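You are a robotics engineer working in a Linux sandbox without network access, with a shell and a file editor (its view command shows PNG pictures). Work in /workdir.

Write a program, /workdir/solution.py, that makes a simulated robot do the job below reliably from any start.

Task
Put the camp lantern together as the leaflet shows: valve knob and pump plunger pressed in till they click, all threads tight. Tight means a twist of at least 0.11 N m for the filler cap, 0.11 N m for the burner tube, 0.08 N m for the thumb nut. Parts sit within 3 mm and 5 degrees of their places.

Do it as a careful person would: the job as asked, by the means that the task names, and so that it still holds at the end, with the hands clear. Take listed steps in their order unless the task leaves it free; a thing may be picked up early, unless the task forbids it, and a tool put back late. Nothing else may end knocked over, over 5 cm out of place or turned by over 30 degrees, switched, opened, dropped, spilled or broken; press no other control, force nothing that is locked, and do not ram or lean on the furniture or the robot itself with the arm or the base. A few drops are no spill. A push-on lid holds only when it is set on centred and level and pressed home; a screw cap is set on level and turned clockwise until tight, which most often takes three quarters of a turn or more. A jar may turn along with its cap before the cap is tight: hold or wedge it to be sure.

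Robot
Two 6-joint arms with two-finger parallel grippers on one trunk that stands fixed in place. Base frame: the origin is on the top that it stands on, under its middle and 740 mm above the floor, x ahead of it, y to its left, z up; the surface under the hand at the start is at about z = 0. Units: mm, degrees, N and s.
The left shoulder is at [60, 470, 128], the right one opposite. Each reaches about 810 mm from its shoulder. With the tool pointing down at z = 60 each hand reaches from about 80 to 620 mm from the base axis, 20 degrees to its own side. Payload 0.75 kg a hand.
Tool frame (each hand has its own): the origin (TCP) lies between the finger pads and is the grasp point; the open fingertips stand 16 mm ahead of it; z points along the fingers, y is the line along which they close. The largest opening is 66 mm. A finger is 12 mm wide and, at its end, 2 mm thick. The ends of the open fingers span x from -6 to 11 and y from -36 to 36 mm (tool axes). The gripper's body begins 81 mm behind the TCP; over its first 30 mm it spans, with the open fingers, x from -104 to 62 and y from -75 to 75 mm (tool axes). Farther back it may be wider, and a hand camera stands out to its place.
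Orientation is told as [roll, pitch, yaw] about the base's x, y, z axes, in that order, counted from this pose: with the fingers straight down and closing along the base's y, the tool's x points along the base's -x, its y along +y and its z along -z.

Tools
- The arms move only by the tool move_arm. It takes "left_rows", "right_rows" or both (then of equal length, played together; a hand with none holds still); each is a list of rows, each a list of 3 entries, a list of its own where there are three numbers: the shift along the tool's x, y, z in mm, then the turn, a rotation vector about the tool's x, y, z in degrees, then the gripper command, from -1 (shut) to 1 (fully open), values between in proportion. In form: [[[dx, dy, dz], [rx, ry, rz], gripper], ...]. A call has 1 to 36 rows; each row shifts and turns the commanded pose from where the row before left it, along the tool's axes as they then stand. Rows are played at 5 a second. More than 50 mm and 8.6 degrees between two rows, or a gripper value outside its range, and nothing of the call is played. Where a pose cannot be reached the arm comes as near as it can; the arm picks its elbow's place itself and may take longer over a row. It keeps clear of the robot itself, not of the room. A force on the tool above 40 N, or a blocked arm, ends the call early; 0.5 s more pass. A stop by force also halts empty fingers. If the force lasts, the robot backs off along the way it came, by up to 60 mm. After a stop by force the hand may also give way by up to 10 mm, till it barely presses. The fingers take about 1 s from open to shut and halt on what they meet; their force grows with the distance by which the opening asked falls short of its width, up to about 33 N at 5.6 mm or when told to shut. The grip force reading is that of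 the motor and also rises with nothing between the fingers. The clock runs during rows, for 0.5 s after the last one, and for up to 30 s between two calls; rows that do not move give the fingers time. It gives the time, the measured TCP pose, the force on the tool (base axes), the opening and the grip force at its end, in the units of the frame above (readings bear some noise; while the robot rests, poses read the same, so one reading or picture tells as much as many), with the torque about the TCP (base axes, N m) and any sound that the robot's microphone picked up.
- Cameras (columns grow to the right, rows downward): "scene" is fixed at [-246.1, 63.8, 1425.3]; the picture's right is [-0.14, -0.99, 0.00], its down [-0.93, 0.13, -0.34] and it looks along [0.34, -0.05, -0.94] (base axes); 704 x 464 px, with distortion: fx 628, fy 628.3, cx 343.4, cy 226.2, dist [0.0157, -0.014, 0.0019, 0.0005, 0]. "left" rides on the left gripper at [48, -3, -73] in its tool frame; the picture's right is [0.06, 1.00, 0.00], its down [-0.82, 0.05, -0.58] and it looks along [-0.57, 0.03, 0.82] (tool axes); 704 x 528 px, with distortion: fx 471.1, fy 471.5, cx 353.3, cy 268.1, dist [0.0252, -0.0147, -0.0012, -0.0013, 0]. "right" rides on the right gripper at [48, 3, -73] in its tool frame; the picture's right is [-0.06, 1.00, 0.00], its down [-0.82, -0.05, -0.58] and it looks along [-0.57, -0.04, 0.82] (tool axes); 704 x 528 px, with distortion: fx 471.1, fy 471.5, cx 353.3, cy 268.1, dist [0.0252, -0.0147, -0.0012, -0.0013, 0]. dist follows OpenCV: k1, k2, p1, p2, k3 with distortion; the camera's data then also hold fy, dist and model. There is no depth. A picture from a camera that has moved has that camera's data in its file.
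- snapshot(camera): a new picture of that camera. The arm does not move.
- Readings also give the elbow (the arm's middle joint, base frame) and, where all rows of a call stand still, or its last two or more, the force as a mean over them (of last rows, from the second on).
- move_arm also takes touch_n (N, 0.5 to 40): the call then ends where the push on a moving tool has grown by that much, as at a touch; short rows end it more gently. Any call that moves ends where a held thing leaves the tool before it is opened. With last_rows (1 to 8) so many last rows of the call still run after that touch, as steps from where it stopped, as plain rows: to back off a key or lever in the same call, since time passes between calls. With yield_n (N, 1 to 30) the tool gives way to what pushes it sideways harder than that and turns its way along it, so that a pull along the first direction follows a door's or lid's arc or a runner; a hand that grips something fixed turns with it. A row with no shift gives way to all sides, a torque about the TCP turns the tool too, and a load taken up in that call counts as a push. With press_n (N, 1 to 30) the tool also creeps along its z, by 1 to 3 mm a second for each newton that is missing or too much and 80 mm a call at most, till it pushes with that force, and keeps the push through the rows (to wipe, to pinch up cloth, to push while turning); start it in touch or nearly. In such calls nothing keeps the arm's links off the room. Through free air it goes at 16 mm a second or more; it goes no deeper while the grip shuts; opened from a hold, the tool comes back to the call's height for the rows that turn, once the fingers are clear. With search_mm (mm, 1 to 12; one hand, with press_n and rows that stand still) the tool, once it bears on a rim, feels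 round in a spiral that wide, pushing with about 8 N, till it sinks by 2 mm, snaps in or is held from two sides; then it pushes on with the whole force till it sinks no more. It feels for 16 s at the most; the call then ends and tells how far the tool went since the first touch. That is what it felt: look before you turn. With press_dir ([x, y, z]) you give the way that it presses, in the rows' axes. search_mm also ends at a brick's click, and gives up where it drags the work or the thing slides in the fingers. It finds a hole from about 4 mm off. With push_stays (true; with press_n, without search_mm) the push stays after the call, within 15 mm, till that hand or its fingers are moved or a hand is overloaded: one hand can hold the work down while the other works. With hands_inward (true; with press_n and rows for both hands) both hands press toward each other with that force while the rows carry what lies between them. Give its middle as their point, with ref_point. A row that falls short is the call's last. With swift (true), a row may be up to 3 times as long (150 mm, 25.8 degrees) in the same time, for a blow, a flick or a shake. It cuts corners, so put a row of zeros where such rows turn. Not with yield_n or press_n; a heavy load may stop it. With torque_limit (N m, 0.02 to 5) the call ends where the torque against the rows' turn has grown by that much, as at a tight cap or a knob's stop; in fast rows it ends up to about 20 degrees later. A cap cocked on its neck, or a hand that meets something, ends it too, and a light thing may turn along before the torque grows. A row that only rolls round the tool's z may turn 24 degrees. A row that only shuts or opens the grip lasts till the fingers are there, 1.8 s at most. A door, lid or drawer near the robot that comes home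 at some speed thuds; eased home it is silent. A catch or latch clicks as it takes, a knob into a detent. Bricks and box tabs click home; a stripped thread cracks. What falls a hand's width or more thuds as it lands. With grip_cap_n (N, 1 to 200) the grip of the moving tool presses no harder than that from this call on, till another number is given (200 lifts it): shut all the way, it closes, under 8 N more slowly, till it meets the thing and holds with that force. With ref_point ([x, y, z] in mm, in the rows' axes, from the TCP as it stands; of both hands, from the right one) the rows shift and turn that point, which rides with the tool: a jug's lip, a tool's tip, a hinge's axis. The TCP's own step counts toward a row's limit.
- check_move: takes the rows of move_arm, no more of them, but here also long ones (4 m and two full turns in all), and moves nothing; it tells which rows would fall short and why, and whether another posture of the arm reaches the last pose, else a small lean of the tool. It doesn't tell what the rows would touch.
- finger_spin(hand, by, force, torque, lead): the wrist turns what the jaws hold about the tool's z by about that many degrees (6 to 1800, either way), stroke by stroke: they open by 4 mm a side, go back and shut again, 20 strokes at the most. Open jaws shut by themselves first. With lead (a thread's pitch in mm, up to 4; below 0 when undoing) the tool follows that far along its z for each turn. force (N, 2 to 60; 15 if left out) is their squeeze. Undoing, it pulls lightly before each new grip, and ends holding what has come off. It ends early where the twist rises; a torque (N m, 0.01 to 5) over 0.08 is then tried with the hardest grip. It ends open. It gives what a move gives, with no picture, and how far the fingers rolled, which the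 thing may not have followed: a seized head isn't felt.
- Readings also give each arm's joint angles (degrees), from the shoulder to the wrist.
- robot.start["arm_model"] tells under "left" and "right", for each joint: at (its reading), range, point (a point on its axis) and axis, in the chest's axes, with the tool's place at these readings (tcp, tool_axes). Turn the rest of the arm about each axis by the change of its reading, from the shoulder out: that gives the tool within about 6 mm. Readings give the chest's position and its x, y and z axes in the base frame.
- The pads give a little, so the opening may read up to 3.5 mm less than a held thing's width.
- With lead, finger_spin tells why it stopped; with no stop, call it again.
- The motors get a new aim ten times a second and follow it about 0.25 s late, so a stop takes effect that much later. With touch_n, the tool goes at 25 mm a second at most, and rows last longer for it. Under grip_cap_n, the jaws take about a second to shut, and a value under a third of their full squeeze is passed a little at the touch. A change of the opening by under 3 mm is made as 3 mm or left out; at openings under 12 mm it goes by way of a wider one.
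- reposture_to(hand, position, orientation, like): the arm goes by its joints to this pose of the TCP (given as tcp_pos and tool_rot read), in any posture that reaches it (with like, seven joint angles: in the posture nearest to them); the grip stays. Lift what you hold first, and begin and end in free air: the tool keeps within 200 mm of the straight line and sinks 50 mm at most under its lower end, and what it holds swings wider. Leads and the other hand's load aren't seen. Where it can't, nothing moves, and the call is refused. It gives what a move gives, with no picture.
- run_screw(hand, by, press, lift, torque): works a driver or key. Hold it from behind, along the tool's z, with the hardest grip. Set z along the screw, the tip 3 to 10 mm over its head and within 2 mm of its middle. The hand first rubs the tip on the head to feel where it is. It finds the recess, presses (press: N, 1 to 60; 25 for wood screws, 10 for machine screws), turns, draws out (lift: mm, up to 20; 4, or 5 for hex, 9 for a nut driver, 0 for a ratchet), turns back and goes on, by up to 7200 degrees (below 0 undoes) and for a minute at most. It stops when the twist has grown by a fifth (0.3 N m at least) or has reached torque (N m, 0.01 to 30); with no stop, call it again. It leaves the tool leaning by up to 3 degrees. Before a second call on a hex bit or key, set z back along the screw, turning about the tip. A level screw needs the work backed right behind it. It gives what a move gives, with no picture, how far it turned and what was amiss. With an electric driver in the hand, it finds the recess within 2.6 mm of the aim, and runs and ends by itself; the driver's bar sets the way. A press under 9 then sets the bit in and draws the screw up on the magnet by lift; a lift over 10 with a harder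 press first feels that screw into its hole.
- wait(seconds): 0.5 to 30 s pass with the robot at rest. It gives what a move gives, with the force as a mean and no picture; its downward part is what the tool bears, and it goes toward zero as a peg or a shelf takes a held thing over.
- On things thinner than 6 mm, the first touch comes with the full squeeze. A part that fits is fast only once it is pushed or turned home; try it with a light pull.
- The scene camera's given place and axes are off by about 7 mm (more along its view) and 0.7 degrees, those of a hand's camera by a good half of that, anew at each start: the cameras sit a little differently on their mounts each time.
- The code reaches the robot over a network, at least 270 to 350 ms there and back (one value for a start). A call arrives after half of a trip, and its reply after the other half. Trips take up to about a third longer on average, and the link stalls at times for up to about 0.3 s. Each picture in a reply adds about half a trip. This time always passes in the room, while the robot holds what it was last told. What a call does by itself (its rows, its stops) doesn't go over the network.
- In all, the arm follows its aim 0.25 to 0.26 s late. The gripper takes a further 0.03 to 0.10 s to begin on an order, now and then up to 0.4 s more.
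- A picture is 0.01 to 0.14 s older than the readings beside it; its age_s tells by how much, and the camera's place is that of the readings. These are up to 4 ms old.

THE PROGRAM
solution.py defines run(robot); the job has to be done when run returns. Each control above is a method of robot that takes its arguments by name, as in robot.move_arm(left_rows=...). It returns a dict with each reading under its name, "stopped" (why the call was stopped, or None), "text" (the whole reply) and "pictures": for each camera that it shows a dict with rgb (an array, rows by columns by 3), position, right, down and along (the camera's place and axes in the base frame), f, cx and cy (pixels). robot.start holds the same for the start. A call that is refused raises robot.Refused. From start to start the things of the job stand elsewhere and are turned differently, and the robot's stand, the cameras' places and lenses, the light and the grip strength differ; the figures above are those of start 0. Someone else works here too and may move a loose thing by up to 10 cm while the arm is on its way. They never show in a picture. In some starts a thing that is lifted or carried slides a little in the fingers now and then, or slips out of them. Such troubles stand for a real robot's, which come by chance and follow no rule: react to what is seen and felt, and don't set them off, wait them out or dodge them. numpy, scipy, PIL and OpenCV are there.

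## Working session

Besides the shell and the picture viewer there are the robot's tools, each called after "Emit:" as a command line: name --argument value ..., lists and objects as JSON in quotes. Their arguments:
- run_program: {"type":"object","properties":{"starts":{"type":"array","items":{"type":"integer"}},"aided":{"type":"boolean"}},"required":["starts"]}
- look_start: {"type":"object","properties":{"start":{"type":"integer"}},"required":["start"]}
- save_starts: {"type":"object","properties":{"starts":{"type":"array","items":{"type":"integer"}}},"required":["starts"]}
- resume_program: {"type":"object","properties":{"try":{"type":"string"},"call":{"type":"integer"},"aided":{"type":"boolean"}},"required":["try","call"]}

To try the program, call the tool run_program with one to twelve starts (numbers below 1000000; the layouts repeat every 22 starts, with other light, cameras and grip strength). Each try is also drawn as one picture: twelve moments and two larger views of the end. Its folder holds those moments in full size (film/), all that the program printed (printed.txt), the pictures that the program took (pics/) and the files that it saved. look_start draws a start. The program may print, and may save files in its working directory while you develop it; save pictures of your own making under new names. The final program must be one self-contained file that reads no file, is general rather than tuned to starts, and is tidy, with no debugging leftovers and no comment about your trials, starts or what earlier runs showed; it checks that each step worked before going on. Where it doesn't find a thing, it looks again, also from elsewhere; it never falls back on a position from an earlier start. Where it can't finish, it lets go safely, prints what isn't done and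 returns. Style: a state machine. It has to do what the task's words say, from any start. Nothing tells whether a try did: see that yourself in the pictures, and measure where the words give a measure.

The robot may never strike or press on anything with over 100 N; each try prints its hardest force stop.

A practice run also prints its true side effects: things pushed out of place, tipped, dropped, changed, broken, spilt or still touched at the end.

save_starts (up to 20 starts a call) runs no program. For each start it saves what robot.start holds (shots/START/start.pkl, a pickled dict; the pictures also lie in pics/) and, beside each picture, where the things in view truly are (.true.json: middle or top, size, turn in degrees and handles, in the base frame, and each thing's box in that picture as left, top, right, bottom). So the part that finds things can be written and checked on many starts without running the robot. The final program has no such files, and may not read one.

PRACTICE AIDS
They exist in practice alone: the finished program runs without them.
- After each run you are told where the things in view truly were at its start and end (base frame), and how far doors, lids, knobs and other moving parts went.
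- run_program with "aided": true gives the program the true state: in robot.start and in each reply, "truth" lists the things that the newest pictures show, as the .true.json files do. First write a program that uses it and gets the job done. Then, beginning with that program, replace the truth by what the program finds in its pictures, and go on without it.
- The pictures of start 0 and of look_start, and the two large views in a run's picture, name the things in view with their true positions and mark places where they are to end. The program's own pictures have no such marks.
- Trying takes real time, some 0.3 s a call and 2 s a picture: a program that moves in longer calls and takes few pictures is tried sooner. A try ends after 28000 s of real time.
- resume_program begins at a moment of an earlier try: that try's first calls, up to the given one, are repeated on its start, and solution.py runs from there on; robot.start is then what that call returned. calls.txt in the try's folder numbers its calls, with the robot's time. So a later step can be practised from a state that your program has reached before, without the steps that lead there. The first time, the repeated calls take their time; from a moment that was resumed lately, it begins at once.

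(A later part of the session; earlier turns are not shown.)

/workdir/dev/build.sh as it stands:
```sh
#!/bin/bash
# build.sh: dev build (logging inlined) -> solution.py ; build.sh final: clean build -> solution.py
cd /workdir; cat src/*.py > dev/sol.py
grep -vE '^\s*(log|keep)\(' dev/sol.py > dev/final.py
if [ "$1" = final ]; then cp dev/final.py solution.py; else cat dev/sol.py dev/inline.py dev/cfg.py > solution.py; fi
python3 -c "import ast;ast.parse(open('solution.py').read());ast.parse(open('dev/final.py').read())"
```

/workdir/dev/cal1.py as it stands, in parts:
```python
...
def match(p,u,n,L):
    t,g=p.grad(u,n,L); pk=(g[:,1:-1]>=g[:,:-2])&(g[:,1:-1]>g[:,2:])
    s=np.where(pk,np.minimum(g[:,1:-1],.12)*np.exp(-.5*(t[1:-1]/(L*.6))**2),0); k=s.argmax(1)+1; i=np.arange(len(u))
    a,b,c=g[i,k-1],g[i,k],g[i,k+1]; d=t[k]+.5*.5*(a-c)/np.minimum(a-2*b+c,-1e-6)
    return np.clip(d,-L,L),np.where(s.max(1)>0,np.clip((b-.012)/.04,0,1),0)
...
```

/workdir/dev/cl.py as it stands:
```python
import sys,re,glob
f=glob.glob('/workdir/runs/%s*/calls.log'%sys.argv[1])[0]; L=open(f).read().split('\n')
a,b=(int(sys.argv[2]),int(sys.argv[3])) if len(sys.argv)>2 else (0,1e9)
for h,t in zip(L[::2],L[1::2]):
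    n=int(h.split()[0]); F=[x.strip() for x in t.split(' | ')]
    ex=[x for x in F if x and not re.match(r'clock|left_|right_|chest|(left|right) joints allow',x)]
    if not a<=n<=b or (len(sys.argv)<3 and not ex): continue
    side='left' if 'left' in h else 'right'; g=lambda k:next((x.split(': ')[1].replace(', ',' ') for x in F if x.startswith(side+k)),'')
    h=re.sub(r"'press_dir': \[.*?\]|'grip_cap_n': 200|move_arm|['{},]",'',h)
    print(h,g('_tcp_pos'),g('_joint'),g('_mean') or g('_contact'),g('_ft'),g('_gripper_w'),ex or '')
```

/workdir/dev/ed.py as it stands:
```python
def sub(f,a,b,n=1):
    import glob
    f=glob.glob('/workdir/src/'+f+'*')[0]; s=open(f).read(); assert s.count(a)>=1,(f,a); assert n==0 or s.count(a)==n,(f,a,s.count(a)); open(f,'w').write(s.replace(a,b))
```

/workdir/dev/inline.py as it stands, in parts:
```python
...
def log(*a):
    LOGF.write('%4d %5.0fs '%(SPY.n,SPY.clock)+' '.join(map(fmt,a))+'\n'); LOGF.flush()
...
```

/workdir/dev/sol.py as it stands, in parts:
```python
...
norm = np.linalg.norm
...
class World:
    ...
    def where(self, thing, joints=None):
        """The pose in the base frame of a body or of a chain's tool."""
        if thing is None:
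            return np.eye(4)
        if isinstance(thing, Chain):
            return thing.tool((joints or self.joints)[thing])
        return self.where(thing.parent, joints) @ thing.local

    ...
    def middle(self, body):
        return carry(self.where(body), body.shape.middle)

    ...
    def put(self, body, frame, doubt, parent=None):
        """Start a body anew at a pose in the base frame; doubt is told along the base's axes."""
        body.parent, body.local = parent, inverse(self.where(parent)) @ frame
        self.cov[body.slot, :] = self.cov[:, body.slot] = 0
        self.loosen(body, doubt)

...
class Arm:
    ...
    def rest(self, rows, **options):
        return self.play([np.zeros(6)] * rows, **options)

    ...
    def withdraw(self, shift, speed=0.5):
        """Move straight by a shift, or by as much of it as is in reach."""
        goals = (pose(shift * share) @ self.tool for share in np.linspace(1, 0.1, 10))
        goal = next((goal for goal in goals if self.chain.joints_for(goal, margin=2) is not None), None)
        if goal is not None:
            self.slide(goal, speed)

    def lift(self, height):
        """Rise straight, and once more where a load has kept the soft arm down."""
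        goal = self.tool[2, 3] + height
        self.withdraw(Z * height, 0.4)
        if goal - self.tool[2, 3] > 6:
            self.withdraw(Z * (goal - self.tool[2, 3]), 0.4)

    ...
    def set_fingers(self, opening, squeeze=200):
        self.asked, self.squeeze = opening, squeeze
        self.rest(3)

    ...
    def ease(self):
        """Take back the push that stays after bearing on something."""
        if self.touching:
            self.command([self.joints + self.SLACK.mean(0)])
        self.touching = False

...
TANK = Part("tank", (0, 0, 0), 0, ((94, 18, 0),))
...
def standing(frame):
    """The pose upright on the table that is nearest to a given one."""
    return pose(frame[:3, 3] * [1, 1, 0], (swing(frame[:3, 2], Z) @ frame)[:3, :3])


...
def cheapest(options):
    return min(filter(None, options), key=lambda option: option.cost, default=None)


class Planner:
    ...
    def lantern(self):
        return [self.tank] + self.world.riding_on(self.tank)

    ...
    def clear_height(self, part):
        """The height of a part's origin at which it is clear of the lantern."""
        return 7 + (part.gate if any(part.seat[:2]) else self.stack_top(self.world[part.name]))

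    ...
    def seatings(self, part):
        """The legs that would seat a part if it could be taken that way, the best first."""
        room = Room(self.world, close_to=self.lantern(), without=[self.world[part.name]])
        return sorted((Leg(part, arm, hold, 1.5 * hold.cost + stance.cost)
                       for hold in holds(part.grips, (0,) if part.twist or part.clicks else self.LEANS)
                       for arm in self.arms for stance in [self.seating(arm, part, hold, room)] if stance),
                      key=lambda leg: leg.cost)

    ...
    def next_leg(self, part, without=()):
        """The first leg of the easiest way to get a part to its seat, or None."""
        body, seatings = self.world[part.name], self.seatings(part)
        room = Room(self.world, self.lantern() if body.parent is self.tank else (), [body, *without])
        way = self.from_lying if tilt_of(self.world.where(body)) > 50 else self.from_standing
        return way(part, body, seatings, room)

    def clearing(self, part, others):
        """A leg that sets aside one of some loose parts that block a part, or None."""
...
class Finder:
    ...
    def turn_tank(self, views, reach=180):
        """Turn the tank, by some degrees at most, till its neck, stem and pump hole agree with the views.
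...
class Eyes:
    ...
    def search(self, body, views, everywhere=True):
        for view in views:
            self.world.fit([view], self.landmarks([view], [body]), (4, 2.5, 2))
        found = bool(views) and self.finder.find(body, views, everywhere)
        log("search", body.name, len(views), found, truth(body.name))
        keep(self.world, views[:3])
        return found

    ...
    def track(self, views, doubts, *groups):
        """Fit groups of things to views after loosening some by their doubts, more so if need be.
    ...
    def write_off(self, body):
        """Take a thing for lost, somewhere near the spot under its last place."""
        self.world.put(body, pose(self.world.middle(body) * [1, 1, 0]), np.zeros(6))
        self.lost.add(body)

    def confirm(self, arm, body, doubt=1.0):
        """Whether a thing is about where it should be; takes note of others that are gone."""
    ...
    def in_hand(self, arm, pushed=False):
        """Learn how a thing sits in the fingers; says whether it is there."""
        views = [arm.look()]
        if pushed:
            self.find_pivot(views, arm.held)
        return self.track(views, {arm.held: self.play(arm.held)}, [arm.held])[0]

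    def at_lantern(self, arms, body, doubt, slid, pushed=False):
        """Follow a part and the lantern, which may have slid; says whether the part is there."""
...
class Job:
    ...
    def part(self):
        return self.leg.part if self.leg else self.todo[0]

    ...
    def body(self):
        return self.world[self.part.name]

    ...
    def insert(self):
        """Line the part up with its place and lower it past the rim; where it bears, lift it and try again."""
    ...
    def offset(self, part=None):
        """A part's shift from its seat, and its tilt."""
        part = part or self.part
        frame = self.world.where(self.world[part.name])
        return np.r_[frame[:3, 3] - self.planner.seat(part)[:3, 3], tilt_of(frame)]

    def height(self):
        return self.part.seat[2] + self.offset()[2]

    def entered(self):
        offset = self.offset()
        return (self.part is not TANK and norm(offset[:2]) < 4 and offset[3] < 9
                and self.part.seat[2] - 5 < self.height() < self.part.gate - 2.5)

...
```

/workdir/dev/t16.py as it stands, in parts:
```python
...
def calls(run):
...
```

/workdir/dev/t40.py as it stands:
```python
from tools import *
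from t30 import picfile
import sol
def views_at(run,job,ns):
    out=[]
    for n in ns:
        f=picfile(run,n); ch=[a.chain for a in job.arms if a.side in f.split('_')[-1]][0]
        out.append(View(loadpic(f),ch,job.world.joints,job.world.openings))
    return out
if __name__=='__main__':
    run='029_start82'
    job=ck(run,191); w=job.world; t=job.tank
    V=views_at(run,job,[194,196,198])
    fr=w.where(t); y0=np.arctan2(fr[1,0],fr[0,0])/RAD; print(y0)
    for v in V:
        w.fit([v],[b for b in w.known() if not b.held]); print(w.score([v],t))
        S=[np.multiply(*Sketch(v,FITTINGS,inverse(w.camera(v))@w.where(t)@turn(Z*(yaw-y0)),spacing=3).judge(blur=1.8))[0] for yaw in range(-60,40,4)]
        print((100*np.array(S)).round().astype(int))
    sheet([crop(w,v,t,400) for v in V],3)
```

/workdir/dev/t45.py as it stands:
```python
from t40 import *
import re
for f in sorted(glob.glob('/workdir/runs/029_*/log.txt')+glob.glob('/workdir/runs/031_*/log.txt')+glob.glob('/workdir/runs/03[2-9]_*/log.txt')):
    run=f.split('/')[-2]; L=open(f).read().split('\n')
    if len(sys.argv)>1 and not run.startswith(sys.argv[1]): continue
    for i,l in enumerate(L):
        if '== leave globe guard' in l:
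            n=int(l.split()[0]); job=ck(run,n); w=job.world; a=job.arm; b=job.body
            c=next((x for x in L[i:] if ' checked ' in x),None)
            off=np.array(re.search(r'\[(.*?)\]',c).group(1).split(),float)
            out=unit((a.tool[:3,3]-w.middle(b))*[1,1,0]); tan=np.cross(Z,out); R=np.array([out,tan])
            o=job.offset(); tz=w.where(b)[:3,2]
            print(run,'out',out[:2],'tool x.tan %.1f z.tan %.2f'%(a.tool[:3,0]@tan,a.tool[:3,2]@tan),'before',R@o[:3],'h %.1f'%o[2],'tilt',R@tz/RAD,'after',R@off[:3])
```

```bash
cd /workdir; n=$(grep -n "^1008" runs/032_start121/log.txt | head -1 | cut -d: -f1); tail -n +$n runs/032_start121/log.txt | grep -v "route\|sink" | cut -c1-170 | head -50; python dev/cl.py 032_start121 1007 1014 | cut -c1-420;  python dev/cl.py 032_start120 1112 1119 | cut -c1-420
```

```text
1008  1706s stroke 2151.19 True -0.17 0.02 ()
1008  1706s == snug thumb nut 3275s
1011  1709s snug (0.08 0.26 0.17) True ()
1011  1709s == leave thumb nut 3285s
1012  1710s !! TROUBLE the right arm fell short: stopped in row 1 (right hand): the held thing left the tool; the commanded pose is now the measured one
1012  1710s == recover thumb nut 3292s
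1016  1719s == plan thumb nut 3308s
1025  1738s    try thumb nut 0.75 False [323.9 -119.6 254.3] 2.04
1025  1738s    try thumb nut 0.01 False [409.1 -59.8 12.5] 0.03
1025  1738s    try thumb nut 0.00 False [360.0 -102.0 82.5] 0.00
1025  1738s search thumb nut 4 True None
1025  1738s leg thumb nut right 4.79 [-0.0 0.0 19.0 0.0 180.0 0.0] rest False
1025  1738s == approach thumb nut 3338s
1027  1745s track thumb nut 1 (0.63) (1.00)
1027  1745s == pick thumb nut 3347s
1029  1748s track thumb nut 1 (0.73) (1.00)
1033  1755s gripped 22.20 [0.6 -0.6 -1.8 0.2 0.1 0.3]
1035  1759s !! TROUBLE the right arm fell short: stopped in row 4 (right hand): the force on the tool passed its limit at 40 N (the readings are from after the stop); the
1035  1759s == recover thumb nut 3375s
1037  1760s pivot (44 31 18 23 46 67 54 29 23 25 23) 0
1037  1760s track thumb nut 1 (0.75) (0.50)
1038  1763s !! TROUBLE the right arm fell short: stopped in row 4 (right hand): the force on the tool passed its limit at 40 N (the readings are from after the stop); the
1038  1763s == recover thumb nut 3392s
1040  1765s pivot (20 19 34 16 48 75 53 36 36 34 33) 0
1040  1765s track thumb nut 1 (0.74) (0.50)
1041  1768s !! TROUBLE the right arm fell short: stopped in row 4 (right hand): the force on the tool passed its limit at 40 N (the readings are from after the stop); the
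1041  1768s == recover thumb nut 3410s
1043  1770s pivot (28 25 42 20 71 73 52 35 34 32 32) 0
1043  1770s track thumb nut 1 (0.74) (0.51)
1044  1772s !! TROUBLE the right arm fell short: stopped in row 3 (right hand): the force on the tool passed its limit at 40 N (the readings are from after the stop); the
1044  1772s == recover thumb nut 3426s
1046  1774s pivot (34 28 35 21 63 74 54 33 36 32 33) 0
1046  1774s track thumb nut 1 (0.74) (0.51)
1047  1777s !! TROUBLE the right arm fell short: stopped in row 3 (right hand): the force on the tool passed its limit at 40 N (the readings are from after the stop); the
1047  1777s == recover thumb nut 3442s
1049  1779s pivot (36 16 33 19 61 75 59 36 34 33 31) 0
1049  1779s track thumb nut 1 (0.74) (0.51)
1050  1781s !! TROUBLE the right arm fell short: stopped in row 4 (right hand): the force on the tool passed its limit at 40 N (the readings are from after the stop); the
1050  1781s == recover thumb nut 3459s
1052  1783s pivot (41 20 36 22 60 73 58 38 35 34 36) 0
1052  1783s track thumb nut 1 (0.73) (0.51)
1053  1786s !! TROUBLE the right arm fell short: stopped in row 4 (right hand): the force on the tool passed its limit at 40 N (the readings are from after the stop); the
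1053  1786s == recover thumb nut 3475s
1055  1788s pivot (25 24 32 18 70 72 49 34 36 35 34) 0
1055  1788s track thumb nut 1 (0.72) (0.52)
1056  1790s !! TROUBLE the right arm fell short: stopped in row 4 (right hand): the force on the tool passed its limit at 40 N (the readings are from after the stop); the
1056  1790s == recover thumb nut 3492s
1058  1792s pivot (20 26 33 18 60 71 57 35 36 34 33) 0
1058  1792s track thumb nut 1 (0.71) (0.52)
1059  1795s !! TROUBLE the right arm fell short: stopped in row 4 (right hand): the force on the tool passed its limit at 40 N (the readings are from after the stop); the
1007  right_rows: 3  [319.3 -118.7 263.0] [54.1 16.0 0.0 61.9 -1.1 101.1 -149.9] [6.31 7.76 0.16] [-0.22 0.18 0.05] 22.2 
1008  right_rows: 21  press_n: 3  torque_limit: 0.1 [314.7 -118.1 262.1] [54.4 14.7 0.0 64.0 -0.6 99.5 61.9] [-7.6 -6.1 -0.2] [0.05 -0.07 -0.17] 21.8 ['stopped in row 17 (right hand): the torque grew by the amount asked; the commanded pose is now the measured one']
1009  right_rows: 1  press_n: 3  [314.3 -117.1 261.9] [54.5 14.5 0.0 64.3 -0.7 99.0 69.7] [4.4 10.7 15.4] [-0.38 0.2 0.09] 21.4 
1010  right_rows: 1  press_n: 3  [312.8 -115.8 262.1] [54.7 14.5 0.0 64.3 -0.5 98.9 79.1] [-3.2 0.7 -0.3] [-0.4 0.16 0.27] 21.1 
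1011  right_rows: 1  press_n: 3  [316.5 -116.5 261.9] [54.4 14.5 0.0 64.3 -0.9 98.4 89.6] [3.2 7.4 4.5] [-0.2 0.19 0.18] 19.9 
1012  right_rows: 1  [309.6 -112.7 266.6] [55.1 14.5 0.0 63.4 0.0 99.3 90.4] [3.8 9.3 8.5] [-0.19 0.21 -0.01] 0.0 ['stopped in row 1 (right hand): the held thing left the tool; the commanded pose is now the measured one']
1013  right_rows: 5  [309.6 -112.9 266.6] [55.1 14.5 0.0 63.4 0.0 99.3 90.4] [-2.09 1.72 -1.25] [0.21 -0.18 0.03] 0.0 
1014  right_rows: 3  [310.0 -113.8 266.6] [55.0 14.5 0.0 63.4 -0.1 99.5 90.4] [-1.68 1.5 -0.5] [0.1 -0.06 -0.02] 10.1 
1112  right_rows: 3  [349.8 -99.6 264.7] [52.3 24.8 0.0 48.0 -0.8 106.1 -134.6] [5.48 5.83 1.8] [-0.07 -0.03 -0.04] 22.8 
1113  right_rows: 20  press_n: 3  torque_limit: 0.1 [344.2 -99.1 264.0] [52.6 22.7 0.0 51.5 -0.2 103.6 87.0] [6.3 8.4 11.2] [-0.1 -0.09 -0.01] 21.7 ['stopped in row 17 (right hand): the torque grew by the amount asked; the commanded pose is now the measured one']
1114  right_rows: 1  press_n: 3  [343.8 -98.2 264.3] [52.7 22.8 0.0 51.3 -0.2 103.6 95.6] [-9.2 -11.9 -7.8] [0.33 -0.15 0.23] 20.6 
1115  right_rows: 1  [336.3 -93.5 268.8] [53.4 22.8 0.0 50.5 0.7 104.3 96.6] [-6.3 -6.0 -5.7] [0.22 -0.08 -0.04] 0.0 ['stopped in row 1 (right hand): the held thing left the tool; the commanded pose is now the measured one']
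1116  right_rows: 5  [336.5 -93.6 268.8] [53.4 22.8 0.0 50.4 0.7 104.3 96.6] [-3.98 -3.96 -2.84] [0.14 -0.08 0.0] 0.0 
1117  right_rows: 3  [337.4 -93.9 268.1] [53.4 22.8 0.0 50.5 0.4 104.1 96.6] [4.28 6.37 6.51] [-0.28 0.28 -0.04] 10.1 
1118  right_rows: 6  [337.3 -97.5 324.2] [53.1 30.2 0.0 26.1 0.7 120.1 96.8] [-10.6 -13.3 -12.6] [0.3 -0.33 -0.03] 10.1 
1119  right_rows: 3  [336.9 -98.4 326.5] [53.1 30.2 0.0 25.6 0.5 120.6 96.8] [-3.1 -4.47 -3.53] [0.13 0.0 0.01] 65.8 
```

View /workdir/runs/032_start121/film.png

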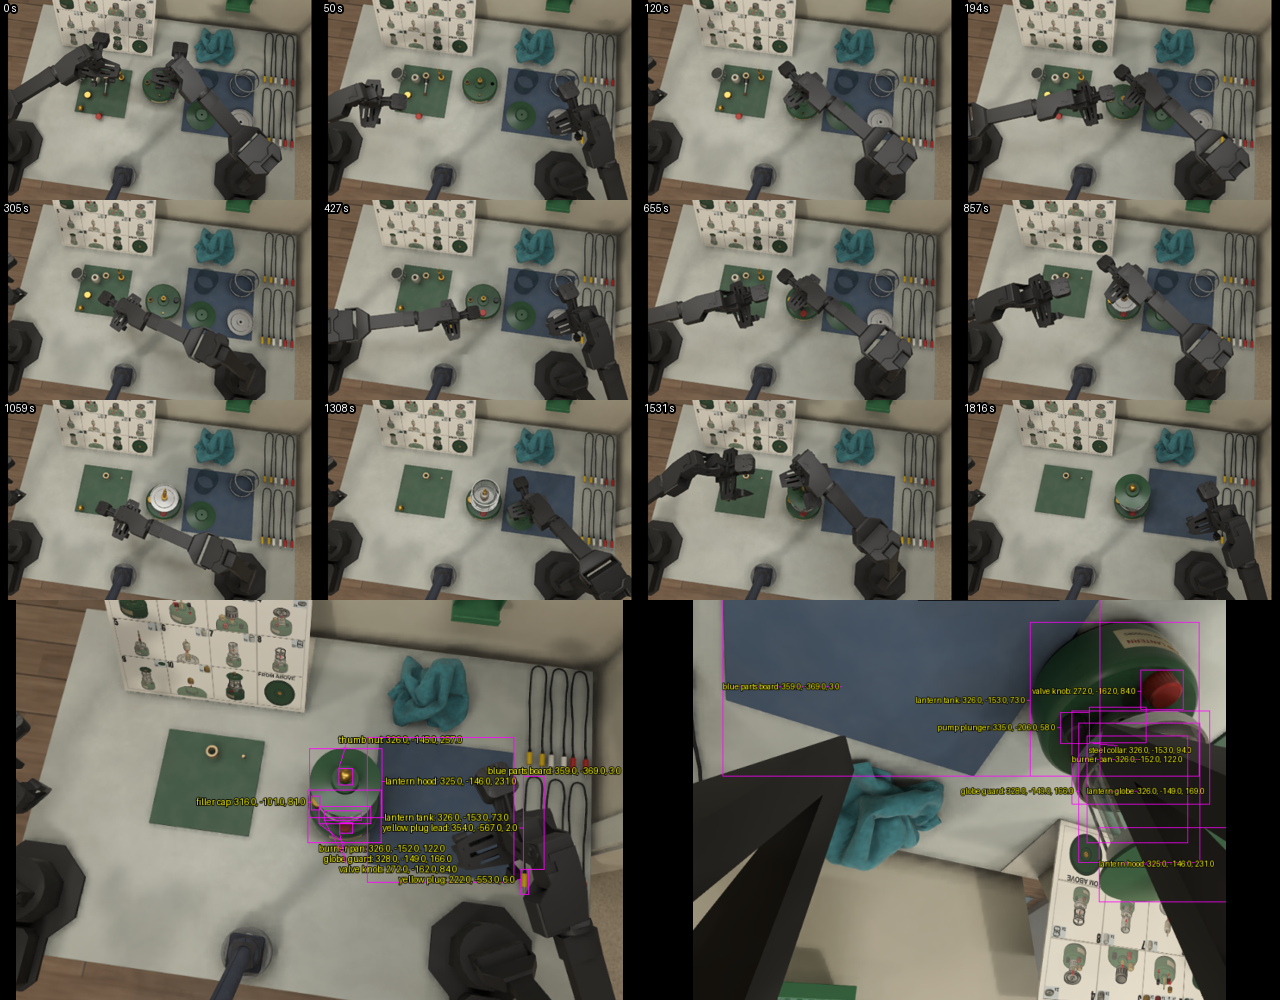

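```bash
cd /workdir; for r in runs/032_*; do echo "$r: $(tail -n 8 $r/log.txt | grep 'track tank' | awk '{print $6}' | tr '\n' ' ') $(grep -a 'inspect (' $r/log.txt | cut -c20-300 | tr -d '()')"; done; grep -a -A3 "snug (" runs/032_start122/log.txt | tail -20 | cut -c1-150; python dev/t45.py 032 2>/dev/null || (cd dev; python t45.py 032)
```

```text
runs/032_start110: (0.61)   unger 0.00 0  knob 0.79 1.00 r cap 0.59 1.42 ollar 0.00 0 r pan 0.61 1.26  tube 0.00 0 antle 0.36 0.51 globe 0.58 0.32 guard 0.52 0.85  hood 0.67 1.88 b nut 0.57 2.00
runs/032_start116: (0.52) (0.59)   unger 0.31 0.65  knob 0.32 0.91 r cap 0.13 0.30 ollar 0.00 0 r pan 0.70 1.28  tube 0.00 0 antle 0.35 0.50 globe 0.70 0.32 guard 0.63 0.84  hood 0.74 1.89 b nut 0.62 2.00
runs/032_start119: (0.67)   unger 0.62 0.64  knob 0.84 1.00 r cap 0.10 0.26 ollar 0.00 0 r pan 0.75 1.27  tube 0.00 0 antle 0.28 0.51 globe 0.73 0.32 guard 0.64 0.84  hood 0.73 1.89 b nut 0.63 2.00
runs/032_start120: (0.41) (0.48)   unger 0.15 0.37  knob 0.24 1.72 r cap 0.18 0.85 ollar 0.00 0 r pan 0.66 1.27  tube 0.00 0 antle 0.06 0.51 globe 0.70 0.31 guard 0.55 0.85  hood 0.69 1.89 b nut 0.55 2.00
runs/032_start121:  
runs/032_start122: (0.49) (0.50)   unger 0.07 0.65  knob -0.00 1.00 r cap 0.00 0 ollar 0.00 0 r pan 0.58 1.29  tube 0.00 0 antle 0.24 0.50 globe 0.69 0.32 guard 0.52 0.84  hood 0.65 1.89 b nut 0.57 2.00
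runs/032_start123: (0.64)   unger 0.53 0.64  knob 0.77 0.96 r cap 0.00 0 ollar 0.00 0 r pan 0.61 1.27  tube 0.00 0 antle 0.37 0.47 globe 0.71 0.33 guard 0.57 0.84  hood 0.71 1.88 b nut 0.60 2.00
runs/032_start124: (0.65)   unger 0.55 0.63  knob 0.85 1.00 r cap 0.00 0 ollar 0.00 0 r pan 0.67 1.30  tube 0.00 0 antle 0.25 0.49 globe 0.78 0.32 guard 0.56 0.83  hood 0.68 1.88 b nut 0.57 2.00
runs/032_start126: (0.61)   unger 0.00 0  knob 0.70 1.00 r cap 0.50 1.56 ollar 0.00 0 r pan 0.62 1.27  tube 0.00 0 antle 0.23 0.52 globe 0.69 0.32 guard 0.53 0.85  hood 0.62 1.88 b nut 0.49 2.00
runs/032_start127: (0.65)   unger 0.49 0.40  knob 0.61 1.62 r cap 0.72 0.85 ollar 0.00 0 r pan 0.69 1.22  tube 0.00 0 antle 0.35 0.53 globe 0.75 0.31 guard 0.58 0.86  hood 0.71 1.89 b nut 0.55 2.00
runs/032_start130: (0.64)   unger 0.59 0.40  knob 0.60 1.57 r cap 0.70 0.92 ollar 0.00 0 r pan 0.68 1.27  tube 0.00 0 antle 0.20 0.50 globe 0.70 0.32 guard 0.55 0.83  hood 0.72 1.88 b nut 0.59 2.00
runs/032_start131: (0.64)   unger 0.00 0  knob 0.77 1.00 r cap 0.51 1.41 ollar 0.00 0 r pan 0.66 1.27  tube 0.00 0 antle 0.23 0.48 globe 0.76 0.32 guard 0.51 0.84  hood 0.70 1.89 b nut 0.57 2.00
 355   661s snug (0.19 0.30 0.27) True ()
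 355   661s == leave filler cap 1207s
 359   668s == check filler cap 1216s
 361   668s track filler cap 1 (0.67 0.69) (1.83 3.00)
--
 584  1043s snug (0.18 0.09 0.20 0.08) True ()
 584  1043s == leave burner tube 1907s
 588  1051s == check burner tube 1918s
 590  1051s track burner tube 1 (0.67 0.72) (1.83 3.39)
--
 999  1768s snug (0.29 0.23 0.36) True ()
 999  1768s == leave thumb nut 3304s
1003  1774s == check thumb nut 3318s
1005  1774s track thumb nut 1 (0.57 0.60) (2.00 3.14)
032_start110 out [-1.    0.06] tool x.tan 1.0 z.tan -0.25 before [-0.27 -1.99] h 15.2 tilt [-0.37 -0.27] after [ 0.41 -1.88]
032_start116 out [-1.    0.08] tool x.tan 1.0 z.tan -0.26 before [-0.7  -0.05] h 18.6 tilt [ 0.18 -0.34] after [ 2.22 -1.32]
032_start119 out [-1.    0.06] tool x.tan 1.0 z.tan -0.25 before [-1.21 -0.36] h 18.5 tilt [-0.07 -0.63] after [ 1.51 -0.11]
032_start120 out [-0.96  0.27] tool x.tan 1.0 z.tan -0.25 before [-0.74  1.93] h 18.7 tilt [ 0.05 -0.47] after [ 1.07 -0.12]
032_start120 out [-0.98  0.22] tool x.tan 1.0 z.tan -0.24 before [-1.13  1.52] h 18.9 tilt [-0.32 -0.55] after [-0.46  2.05]
032_start121 out [-1.   -0.05] tool x.tan 1.0 z.tan -0.25 before [-2.24  1.56] h 17.9 tilt [-0.15 -0.79] after [-0.49  2.13]
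032_start122 out [-0.91  0.42] tool x.tan 1.0 z.tan -0.25 before [-0.59  0.02] h 16.1 tilt [-0.08 -0.67] after [ 2.01 -0.28]
032_start123 out [-0.99  0.11] tool x.tan 1.0 z.tan -0.24 before [-0.45 -0.1 ] h 19.1 tilt [-0.16 -0.64] after [1.81 0.91]
032_start124 out [-0.9   0.43] tool x.tan 1.0 z.tan -0.24 before [-1.17 -0.08] h 19.4 tilt [-0.07 -0.75] after [2.55 0.22]
032_start126 out [-0.99  0.14] tool x.tan 1.0 z.tan -0.22 before [-1.32  0.48] h 16.8 tilt [-0.33 -0.79] after [0.91 1.44]
032_start127 out [-0.97  0.23] tool x.tan 1.0 z.tan -0.24 before [-0.5   0.49] h 16.9 tilt [-0.11  0.07] after [-1.24 -1.73]
032_start130 out [-1.   -0.01] tool x.tan 1.0 z.tan -0.26 before [-0.46  0.1 ] h 19.0 tilt [-0.19 -0.93] after [-0.21 -0.8 ]
032_start131 out [-0.95 -0.32] tool x.tan 1.0 z.tan -0.26 before [-0.97 -0.11] h 17.5 tilt [-0.2   0.06] after [ 2.04 -1.44]
```

```bash
cd /workdir; for r in runs/032_*; do echo "$r: $(grep -a 'snug (' $r/log.txt | sed 's/.*snug//; s/ ()//' | tr '\n' ';') $(grep -a ' pulled' $r/log.txt | cut -c12-)"; done
```

```text
runs/032_start110:  (0.50 0.36 0.48) True; (0.24 0.12 0.25) True; (0.00 0.07 0.01 0.05 0.03) False; (0.16 0.22 0.27) True;  pulled 22.70 -23.16
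runs/032_start116:  (0.20 0.27 0.33) True; (0.06 0.09 0.21 0.04 0.17) True; (0.02 -0.00 0.02) False; (0.30 0.17 0.15) True;  pulled 23.00 -27.75
runs/032_start119:  (0.01 0.01 0.02) False; (0.26 0.32 0.25) True; (0.13 0.09 0.13 0.09 0.14) True; (0.20 0.19 0.14) True;  pulled 22.50 -23.71
runs/032_start120:  (0.01 0.01 0.02) False; (0.32 0.28 0.27) True; (0.02 -0.02 -0.03) False; (0.13 0.13 0.03 0.10 0.10 0.05 0.18 0.12) True; (0.36 0.11 0.24) True; (0.15 0.19 0.29) True;  pulled 22.80 -23.53
runs/032_start121:  (0.21 0.36 0.30) True; (0.14 0.08 0.14 0.08 0.10) True; (0.08 0.26 0.17) True;  pulled 23.00 -22.90
runs/032_start122:  (0.19 0.30 0.27) True; (0.18 0.09 0.20 0.08) True; (0.29 0.23 0.36) True;  pulled 23.00 -27.16
runs/032_start123:  (0.07 0.18 0.17 0.31 0.37) True; (0.04 -0.01 0.08 0.13 0.18 0.12 0.20) True; (0.18 0.13 0.27) True;  pulled 23.00 -27.30
runs/032_start124:  (0.01 0.02 0.01) False; (0.34 0.15 0.31) True; (0.14 0.19 0.15 0.06) True; (0.09 0.08 0.05 0.04 0.02) False; (0.03 0.22 0.27) True;  pulled 22.60 -23.47
runs/032_start126:  (0.13 0.29 0.30) True; (0.10 0.14 0.11 0.10 0.14) True; (0.06 0.01 0.08 0.04 0.07 0.03 -0.02 0.01) False; (0.08 0.12 0.23 0.33) True;  pulled 22.70 -23.32
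runs/032_start127:  (0.48 0.09 0.28) True; (0.16 0.18 0.06 0.18) True; (0.06 0.26 0.06 0.23) True;  pulled 23.20 -27.66
runs/032_start130:  (0.01 0.03 0.02) False; (0.31 0.32 0.39) True; (0.09 0.13 0.16 0.19) True; (0.05 -0.02 0.05) False; (0.11 -0.04 -0.02 0.03) False; (0.05 -0.02 -0.04) False; (0.04 -0.00 -0.04) False; (0.28 0.19 0.30) True;  pulled 23.00 -27.72
runs/032_start131:  (0.25 0.21 0.37) True; (0.14 0.13 0.11 0.14) True; (0.32 0.15 0.27) True;  pulled 22.80 -27.58
```

```bash
cd /workdir; python - <<'EOF'
import re,glob
for d in sorted(glob.glob('runs/032_*')):
    C={}
    L=open(d+'/calls.log').read().split('\n')
    for a,b in zip(L,L[1:]):
        m=re.match(r'(\d+) move_arm',a); w=re.search(r'right_gripper_width: ([\d.]+)',b)
        if m and w: C[int(m.group(1))]=(float(w.group(1)),'press_n' in a)
    out=[]; g=None; start=None
    for l in open(d+'/log.txt'):
        p=l.split()
        if p[2]=='gripped': g=float(p[3])
        if p[2:4]==['==','snug']: start=int(p[0]); nm=p[5]; g0=g
        if p[2]=='snug' and 'True' in l: out.append('%s %.1f: '%(nm,g0)+' '.join('%.1f'%(C[n][0]-g0) for n in range(start,int(p[0])+1) if n in C and C[n][1]))
    print(d[-3:],' | '.join(out))
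EOF
```

```text
110 cap 28.6: 0.0 0.0 0.3 0.0 | tube 12.7: 0.0 0.0 0.0 0.0 | nut 22.1: 0.3 0.0 -0.2 -0.8
116 cap 28.1: -0.1 -0.1 0.5 0.8 | tube 12.8: 0.0 0.0 0.0 -0.1 -0.1 0.0 | nut 22.2: 0.1 0.4 -0.4 -0.8
119 cap 28.8: 0.0 0.0 -0.3 0.0 | tube 12.6: 0.3 0.3 0.3 0.0 0.0 0.3 | nut 22.2: -0.3 -0.3 -1.2 -1.8
120 cap 28.3: 0.4 0.4 0.0 -0.7 | tube 12.6: -12.6 0.3 0.3 0.0 -0.4 -1.1 -1.8 0.3 0.3 | nut 22.8: 0.0 0.0 0.0 -0.4 | nut 22.8: -1.5 -2.2 -0.4 -0.8
121 cap 28.5: 0.0 0.0 0.0 0.4 | tube 12.9: 0.0 0.0 0.0 0.0 0.0 0.0 | nut 22.2: -0.4 -0.8 -1.1 -2.3
122 cap 29.1: 0.0 0.0 0.0 -0.4 | tube 12.7: 0.0 0.0 0.0 0.0 0.0 | nut 22.2: 0.6 0.6 0.4 0.0
123 cap 28.5: 0.0 0.0 0.3 0.3 0.0 0.5 | tube 12.8: 0.0 0.0 -0.3 -0.3 0.0 0.0 0.0 0.0 | nut 22.5: 0.5 0.5 0.3 -0.3
124 cap 28.9: -1.6 0.0 -0.4 -0.8 | tube 12.9: 0.0 0.0 0.0 0.0 -0.4 | nut 22.2: 0.0 0.0 -0.8 -1.1
126 cap 28.6: 0.0 0.0 0.0 0.3 | tube 12.7: 0.0 0.0 0.0 0.0 0.0 0.0 | nut 22.4: -0.5 -1.3 -2.4 -0.3 0.0
127 cap 28.4: 37.7 37.7 37.7 37.7 | tube 12.8: 0.0 0.0 0.0 0.0 0.0 | nut 22.3: 0.0 -0.5 -1.1 -1.4 0.0
130 cap 28.5: 37.4 37.4 37.4 37.4 | tube 12.9: 0.0 0.0 0.0 0.0 0.0 | nut 22.6: -0.4 0.0 -0.8 -0.8
131 cap 28.9: 0.0 0.2 -0.2 -0.2 | tube 12.7: 0.0 0.0 0.0 0.0 0.0 | nut 22.2: 0.0 0.4 -0.2 -0.2
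```

```bash
cd /workdir/dev; cp -r ../src src_032; cat > /tmp/e.py <<'EOF'
import sys; sys.path.insert(0,'/workdir/dev')
from ed import sub
sub('90', '''            return self.approach if self.leg else self.advance
        movable =''', '''            return self.approach if self.leg else self.advance
        self.leg = None
        if self.entered() and (part.clicks or part.twist):
            self.leg = cheapest(self.fitter.seatings(part))
        movable =''')
sub('90', '''        self.leg = next(filter(None, (planner.next_leg(part) or planner.clearing(part, movable)
                                      for planner in (self.planner, self.fitter))), None)
''', '''        for planner in (self.planner, self.fitter):
            self.leg = self.leg or planner.next_leg(part) or planner.clearing(part, movable)
''')
sub('90', '''        if not self.eyes.confirm(arm, body) or self.eyes.lost or norm(self.world.middle(body) - before) > 12:
            return self.plan
''', '''        if body.parent is self.tank:
            if not self.eyes.at_lantern([arm], body, (0.5, 0.5, 2, 1, 1, 0), 3):
                self.eyes.lost.add(body)
        else:
            self.eyes.confirm(arm, body)
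        if self.eyes.lost or norm(self.world.middle(body) - before) > 12:
            return self.plan
''')
sub('90', '''            return self.tighten
        arm.lift(''', '''            return self.tighten
        if body.name == self.todo[0].name:
            self.turned, self.fast = 0, False
        arm.lift(''')
sub('90', '''            self.turned = 1
            raise''', '''            self.turned = self.CAUGHT
            raise''')
sub('90', '''    MOST_TURN = 4400                        # degrees, for one thread
''', '''    CAUGHT, MOST_TURN = 360, 4400           # degrees after which a thread has taken, and is given up
''')
sub('90', '''        return (self.part is not TANK and norm(offset[:2]) < 4''', '''        if self.turned >= self.CAUGHT and norm(offset[:3]) < 20:    # then the lantern is what has shifted
            return True
        return (self.part is not TANK and norm(offset[:2]) < 4''')
sub('90', '''        for arm in self.arms:
            arm.ease()
        for arm in sorted(self.arms, key=lambda arm: arm.held is not None):
            if arm.held is self.tank:
                self.world.put(self.tank, standing(self.world.where(self.tank)), (3, 3, 0.05, 0.02, 0.02, 5))
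            elif arm.held and self.turned and self.entered():
                self.world.put(self.body, self.world.where(self.body), (2, 2, 2, 2, 2, 0), self.tank)
            elif arm.held:
                arm.rest(5)
                if arm.opening < max(1, self.leg.hold.width - 5) or not self.eyes.in_hand(arm, pushed=True):
                    self.eyes.write_off(arm.held)
            if arm.held:
                if norm(self.offset()[:2]) < 30 and self.height() < self.planner.clear_height(self.part):
                    arm.withdraw(Z * (self.planner.clear_height(self.part) - self.height()))
            elif arm.asked < arm.OPEN:
''', '''        for arm in self.arms:
            arm.ease()
        for arm in sorted(self.arms, key=lambda arm: arm.held is not None):
            if arm.held is self.tank:
                self.world.put(self.tank, standing(self.world.where(self.tank)), (3, 3, 0.05, 0.02, 0.02, 5))
            elif arm.held and self.turned and self.entered():
                self.put_on_thread()
            elif arm.held:
                arm.rest(5)
                if arm.opening < max(1, self.leg.hold.width - 5) or not self.eyes.in_hand(arm, pushed=True):
                    self.eyes.write_off(arm.held)
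            if arm.held and norm(self.offset()[:2]) < 30:
                self.lift_clear(arm)
            if not arm.held and arm.asked < arm.OPEN:
''')
sub('90', '''    def needs_regrip(self, most_roll):''', '''    def lift_clear(self, arm):
        """Raise the held part off the lantern; if it will not come, it is taken to be stuck there."""
        rise = self.planner.clear_height(self.part) - self.height()
        try:
            if rise > 0:
                arm.withdraw(Z * rise)
        except Trouble:
            self.world.put(self.body, self.world.where(self.body), (2, 2, 2, 2, 2, 0), self.tank)
            self.eyes.lost.update((self.tank, self.body))

    def put_on_thread(self):
        """Take the part to ride on the lantern again, somewhere along its thread."""
        seat = self.planner.seat(self.part, self.part.seat[2] + 2)
        self.world.put(self.body, seat, (0.3, 0.3, 0, 0.3, 0.3, 0), self.tank)

    def let_go(self, opening):
        """Take back the push and open the fingers; both at once where a tight part is about to pop out."""
        if self.turned and self.arm.opening < self.gripped - 0.7:
            self.arm.asked = opening
        self.arm.ease()
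        self.arm.set_fingers(opening)

    def needs_regrip(self, most_roll):''')
sub('90', 'self.gripped - 1.5', 'self.gripped - 1.2')
sub('90', '''        arm.ease()
        self.world.put(body, self.planner.seat(self.part, self.part.seat[2] + 2), (0.3, 0.3, 0, 0.3, 0.3, 0), self.tank)
''', '''        self.put_on_thread()
        self.let_go(hold.width + 8)
''')
sub('90', '''        arm.set_fingers(hold.width + 8)
        arm.withdraw(Z * 25)''', '''        arm.withdraw(Z * 25)''')
sub('90', '''        arm.ease()
        self.world.put(self.body, frame, doubt, parent)
        arm.set_fingers(self.leg.hold.width + 8 if self.fast else self.leg.hold.opening)
''', '''        self.world.put(self.body, frame, doubt, parent)
        self.let_go(self.leg.hold.width + 8 if self.fast else self.leg.hold.opening)
''')
sub('90', '''        self.eyes.track(views, {self.tank: (2, 2, 0, 0, 0, 2)}, self.planner.lantern())
''', '''        doubts, lantern = {self.tank: (2, 2, 0, 0, 0, 2)}, self.planner.lantern()
        self.eyes.track(views, doubts, lantern)
        if self.eyes.finder.turn_tank(views, 60):
            self.eyes.track(views, doubts, lantern)
''')
EOF
python /tmp/e.py; ./build.sh; cat t40.py tools.py | cut -c1-220
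```

```text
from tools import *
from t30 import picfile
import sol
def views_at(run,job,ns):
    out=[]
    for n in ns:
        f=picfile(run,n); ch=[a.chain for a in job.arms if a.side in f.split('_')[-1]][0]
        out.append(View(loadpic(f),ch,job.world.joints,job.world.openings))
    return out
if __name__=='__main__':
    run='029_start82'
    job=ck(run,191); w=job.world; t=job.tank
    V=views_at(run,job,[194,196,198])
    fr=w.where(t); y0=np.arctan2(fr[1,0],fr[0,0])/RAD; print(y0)
    for v in V:
        w.fit([v],[b for b in w.known() if not b.held]); print(w.score([v],t))
        S=[np.multiply(*Sketch(v,FITTINGS,inverse(w.camera(v))@w.where(t)@turn(Z*(yaw-y0)),spacing=3).judge(blur=1.8))[0] for yaw in range(-60,40,4)]
        print((100*np.array(S)).round().astype(int))
    sheet([crop(w,v,t,400) for v in V],3)
import sys,json,glob,pickle,time; sys.path.insert(0,'/workdir/dev')
from sol import *
np.set_printoptions(precision=2,suppress=True,linewidth=200)
TN={'lantern tank':'tank','green parts board':'green board','blue parts board':'blue board'}
def truth_of(start):
    T={}
    for c in ['scene','left','right']:
        for t in json.load(open(f'/workdir/shots/{start%22}/pics/000_{c}.true.json'))['things']: T[TN.get(t['name'],t['name'])]=t
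    return T
def tpose(n,t,az=0):
    sh=SHAPES[n]; c=np.array(t['centre'],float); yaw=t['yaw']+(90 if 'board' in n else 0)
    if 'board' in n: return pose([c[0],c[1],0])@turn(Z*yaw)
    if not t.get('tilt'): return pose([c[0],c[1],t['foot_top_z'][0]])@turn(Z*yaw)
    return pose(c)@turn(Z*az)@turn(Y*t['tilt'])@pose(-sh.middle)
def loadpic(f):
    d=json.load(open(f[:-3]+'json')); d['rgb']=cv2.imread(f)[:,:,::-1].copy(); return d
def overlay(w,v,bodies=None,scale=1,rot=True):
    im=cv2.resize((255*(v.image.clip(0,255)/255)**.75).astype(np.uint8)[:,:,::-1],None,fx=scale,fy=scale,interpolation=cv2.INTER_CUBIC).copy()
    P=[v.project(carry(inverse(v.chain.mount),finger_edges(v.opening)[0]))]
    for b in bodies or w.known():
        s=w.sketch(v,b)
        if s: P.append(s.pixels[v.shows(s.pixels)])
    for x in np.vstack(P):
        x=(x+.5)*scale-.5
        if abs(x).max()<3000: cv2.circle(im,(int(x[0]*8+.5),int(x[1]*8+.5)),6,(255,0,255),-1,cv2.LINE_AA,3)
    return cv2.rotate(im,cv2.ROTATE_180) if rot else im
def sheet(ims,nc,f='/workdir/dev/a.png',sc=1):
    ims=[cv2.resize(i,None,fx=sc,fy=sc,interpolation=cv2.INTER_AREA) for i in ims]
    while len(ims)%nc: ims.append(ims[0]*0)
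    cv2.imwrite(f,np.vstack([np.hstack(ims[i:i+nc]) for i in range(0,len(ims),nc)]))
def loadset(st):
    S=pickle.load(open(f'/workdir/shots/{st}/start.pkl','rb'))
    ch={s:Chain(S,s) for s in('left','right')}; w=World(list(ch.values()))
    el,er,loc,sl=pickle.load(open(f'/workdir/dev/w{st}.pkl','rb')); ch['left'].errors=el; ch['right'].errors=er
    w.cov[:32,:32]=np.eye(32)*1e-6
    V={}
    for s,c in ch.items():
        V[s]=[View(loadpic(f),c,{},{c:66.}) for f in sorted(glob.glob(f'/workdir/runs/007_start{st}/pics/*_{s}.png'))[1:]]
        for v,x in zip(V[s],sl[s]): v.slip=x
    for n,l in loc.items(): w.put(w[n],l,[.1,.1,.05,.02,.02,.1])
    return w,ch,V
def crop(w,v,b,size=300,draw=True,pad=1.25):
    sa=w.seen_at(v,b); m=carry(sa,b.shape.middle); c=v.project(m); r=b.shape.bound*pad*v.focal[0]/m[2]
    k=size/(2*r); M=np.array([[k,0,size/2-k*c[0]],[0,k,size/2-k*c[1]]])
    im=cv2.warpAffine((255*(v.image.clip(0,255)/255)**.7).astype(np.uint8)[:,:,::-1].copy(),M,(size,size),flags=cv2.INTER_CUBIC)
    if draw:
        s=Sketch(v,b.shape,sa,w.screens(v,b.shape,sa,b),spacing=8/k)
        for x in s.pixels@M[:,:2].T+M[:,2]:
            if abs(x).max()<3000: cv2.circle(im,(int(x[0]*8+.5),int(x[1]*8+.5)),6,(255,0,255),-1,cv2.LINE_AA,3)
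    return cv2.rotate(im,cv2.ROTATE_180)
class FakeRobot:
    def __init__(s,st): s.start=pickle.load(open(f'/workdir/shots/{st}/start.pkl','rb'))
def board_floor(T,p):
    for n,h in(('green board',(110,110)),('blue board',(145,150))):
        if n in T and abs(p[0]-T[n]['centre'][0])<h[0] and abs(p[1]-T[n]['centre'][1])<h[1]: return 6
    return 0
def guess_pose(n,t,T):
    if n=='pump plunger': return tpose(n,t,t['yaw']+180)
    if t.get('tilt',0)>60: return tpose(n,dict(t,centre=[*t['centre'][:2],17]),(t['yaw']+180)%180-90)
    if t.get('tilt'):
        g=np.array(T['green board']['centre'][:2]); d=np.array(t['centre'][:2])-g; k=abs(d).argmax()
        return tpose(n,t,(0 if d[0]>0 else 180) if k==0 else (90 if d[1]>0 else -90))
    return tpose(n,t)
def true_world(st):
    r=FakeRobot(st); T=truth_of(st)
    ch=[Chain(r.start,s) for s in('right','left')]; w=World(ch); arms=[Arm(r,w,c) for c in ch]
    for n,t in T.items():
        if n in SHAPES: w.put(w[n],guess_pose(n,t,T),[1]*6)
    w.put(w['plunger stand'],w.where(w['green board'])@pose([65,0,6]),[1]*6)
    return w,arms,T
import os
class _P(pickle.Pickler):
    def persistent_id(s,o):
        if isinstance(o,Shape): return ('shape',[n for n,x in SHAPES.items() if x is o][0])
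        if isinstance(o,Part): return ('part',o.name)
        if type(o).__name__ in('Spy','FakeRobot'): return ('robot',0)
        if isinstance(o,itertools.cycle): return ('cycle',0)
class _U(pickle.Unpickler):
    def persistent_load(s,p):
        return globals()[p[1]] if p[0]=='class' else SHAPES[p[1]] if p[0]=='shape' else {q.name:q for q in [TANK]+LEAFLET}[p[1]] if p[0]=='part' else itertools.cycle([(0,0),(12,5),(-12,0)]) if p[0]=='cycle' else None
def save_ck(job,name,n,f):
    if not os.path.exists(f): _P(open(f,'wb')).dump((job,name,n))
def load_ck(f): return _U(open(f,'rb')).load()
def ck(run,n):
    import sol
    sol.log=lambda *a:print(*a); sol.keep=lambda *a:None; sol.truth=lambda n:''
    j=load_ck(glob.glob("/workdir/runs/%s/ck%04d.pkl"%(run,n))[0])[0]
    for o in j.arms+[j.planner,j.fitter]: o.dice=np.random.default_rng(0); o.chance=0
    return j
def plot(panels,f='/workdir/dev/a.png',W=1000,H=170):
    ims=[]
    for name,series in panels:
        im=np.full((H,W,3),255,np.uint8); lo=min(np.min(s) for s in series); hi=max(np.max(s) for s in series)+1e-6
        for s,c in zip(series,[(255,0,0),(0,0,255),(0,150,0),(0,0,0),(200,0,200)]):
            p=np.c_[np.linspace(50,W-10,len(s)),H-8-(np.array(s)-lo)/(hi-lo)*(H-16)].round().astype(np.int32)
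            cv2.polylines(im,[p],False,c,1,cv2.LINE_AA); [cv2.circle(im,tuple(x.tolist()),2,c,-1) for x in p]
        for t,y in(('%.2f'%hi,14),(name,H//2),('%.2f'%lo,H-6)): cv2.putText(im,t,(0,y),0,.42,(0,0,0))
        im[-1]=128; ims.append(im)
    cv2.imwrite(f,np.vstack(ims))
```

```bash
cd /workdir; for r in runs/032_*; do echo "${r: -3}: sounds $(grep -a 'sound' $r/log.txt | sed 's/.*sound//' | cut -c1-40 | sort | uniq -c | tr -s ' ' | tr '\n' ';') leant $(grep -ac LEANT $r/log.txt) entered $(grep -ac ' entered' $r/log.txt) search $(grep -a ' search ' $r/log.txt | awk '{print $5 $6}' | tr '\n' ' ') legs $(grep -ac ' leg ' $r/log.txt) unload $(grep -ac '== unload' $r/log.txt)"; done; grep -a -B8 "TROUBLE" runs/032_start124/log.txt | grep -av "route\|sink" | cut -c1-130
```

```text
110: sounds  2 (snap); leant 0 entered 15 search  legs 14 unload 0
116: sounds  2 (snap); leant 0 entered 10 search  legs 17 unload 0
119: sounds  2 (snap); leant 0 entered 10 search knob4  legs 17 unload 0
120: sounds  2 (snap); leant 0 entered 15 search nut4  legs 20 unload 0
121: sounds  2 (snap); leant 0 entered 10 search nut4  legs 18 unload 1
122: sounds  2 (snap); leant 0 entered 10 search tube4 stand4  legs 15 unload 0
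123: sounds  2 (snap); leant 0 entered 11 search knob4  legs 19 unload 0
124: sounds  2 (snap); leant 0 entered 12 search  legs 16 unload 1
126: sounds  2 (snap); leant 0 entered 10 search  legs 15 unload 0
127: sounds  2 (snap); leant 0 entered 10 search  legs 14 unload 0
130: sounds  2 (snap); leant 0 entered 15 search  legs 15 unload 0
131: sounds  2 (snap); leant 0 entered 12 search  legs 17 unload 0
  64   140s == deliver pump plunger 297s
  65   140s track pump plunger 1 (0.79) (0.31)
  65   140s == hand_over pump plunger 299s
  67   146s track pump plunger 1 (0.85) (0.31)
  69   150s track pump plunger 1 (0.38) (0.82)
  69   150s track pump plunger 4 (0.17) (0.97)
  69   150s !! TROUBLE the other hand does not see it
--
  71   153s == deliver pump plunger 335s
  73   157s track pump plunger 1 (0.84) (0.31)
  73   157s == hand_over pump plunger 345s
  74   157s track pump plunger 1 (0.84) (0.31)
  76   162s track pump plunger 1 (0.39) (0.83)
  76   162s track pump plunger 4 (0.28) (1.00)
  76   162s !! TROUBLE the other hand does not see it
```

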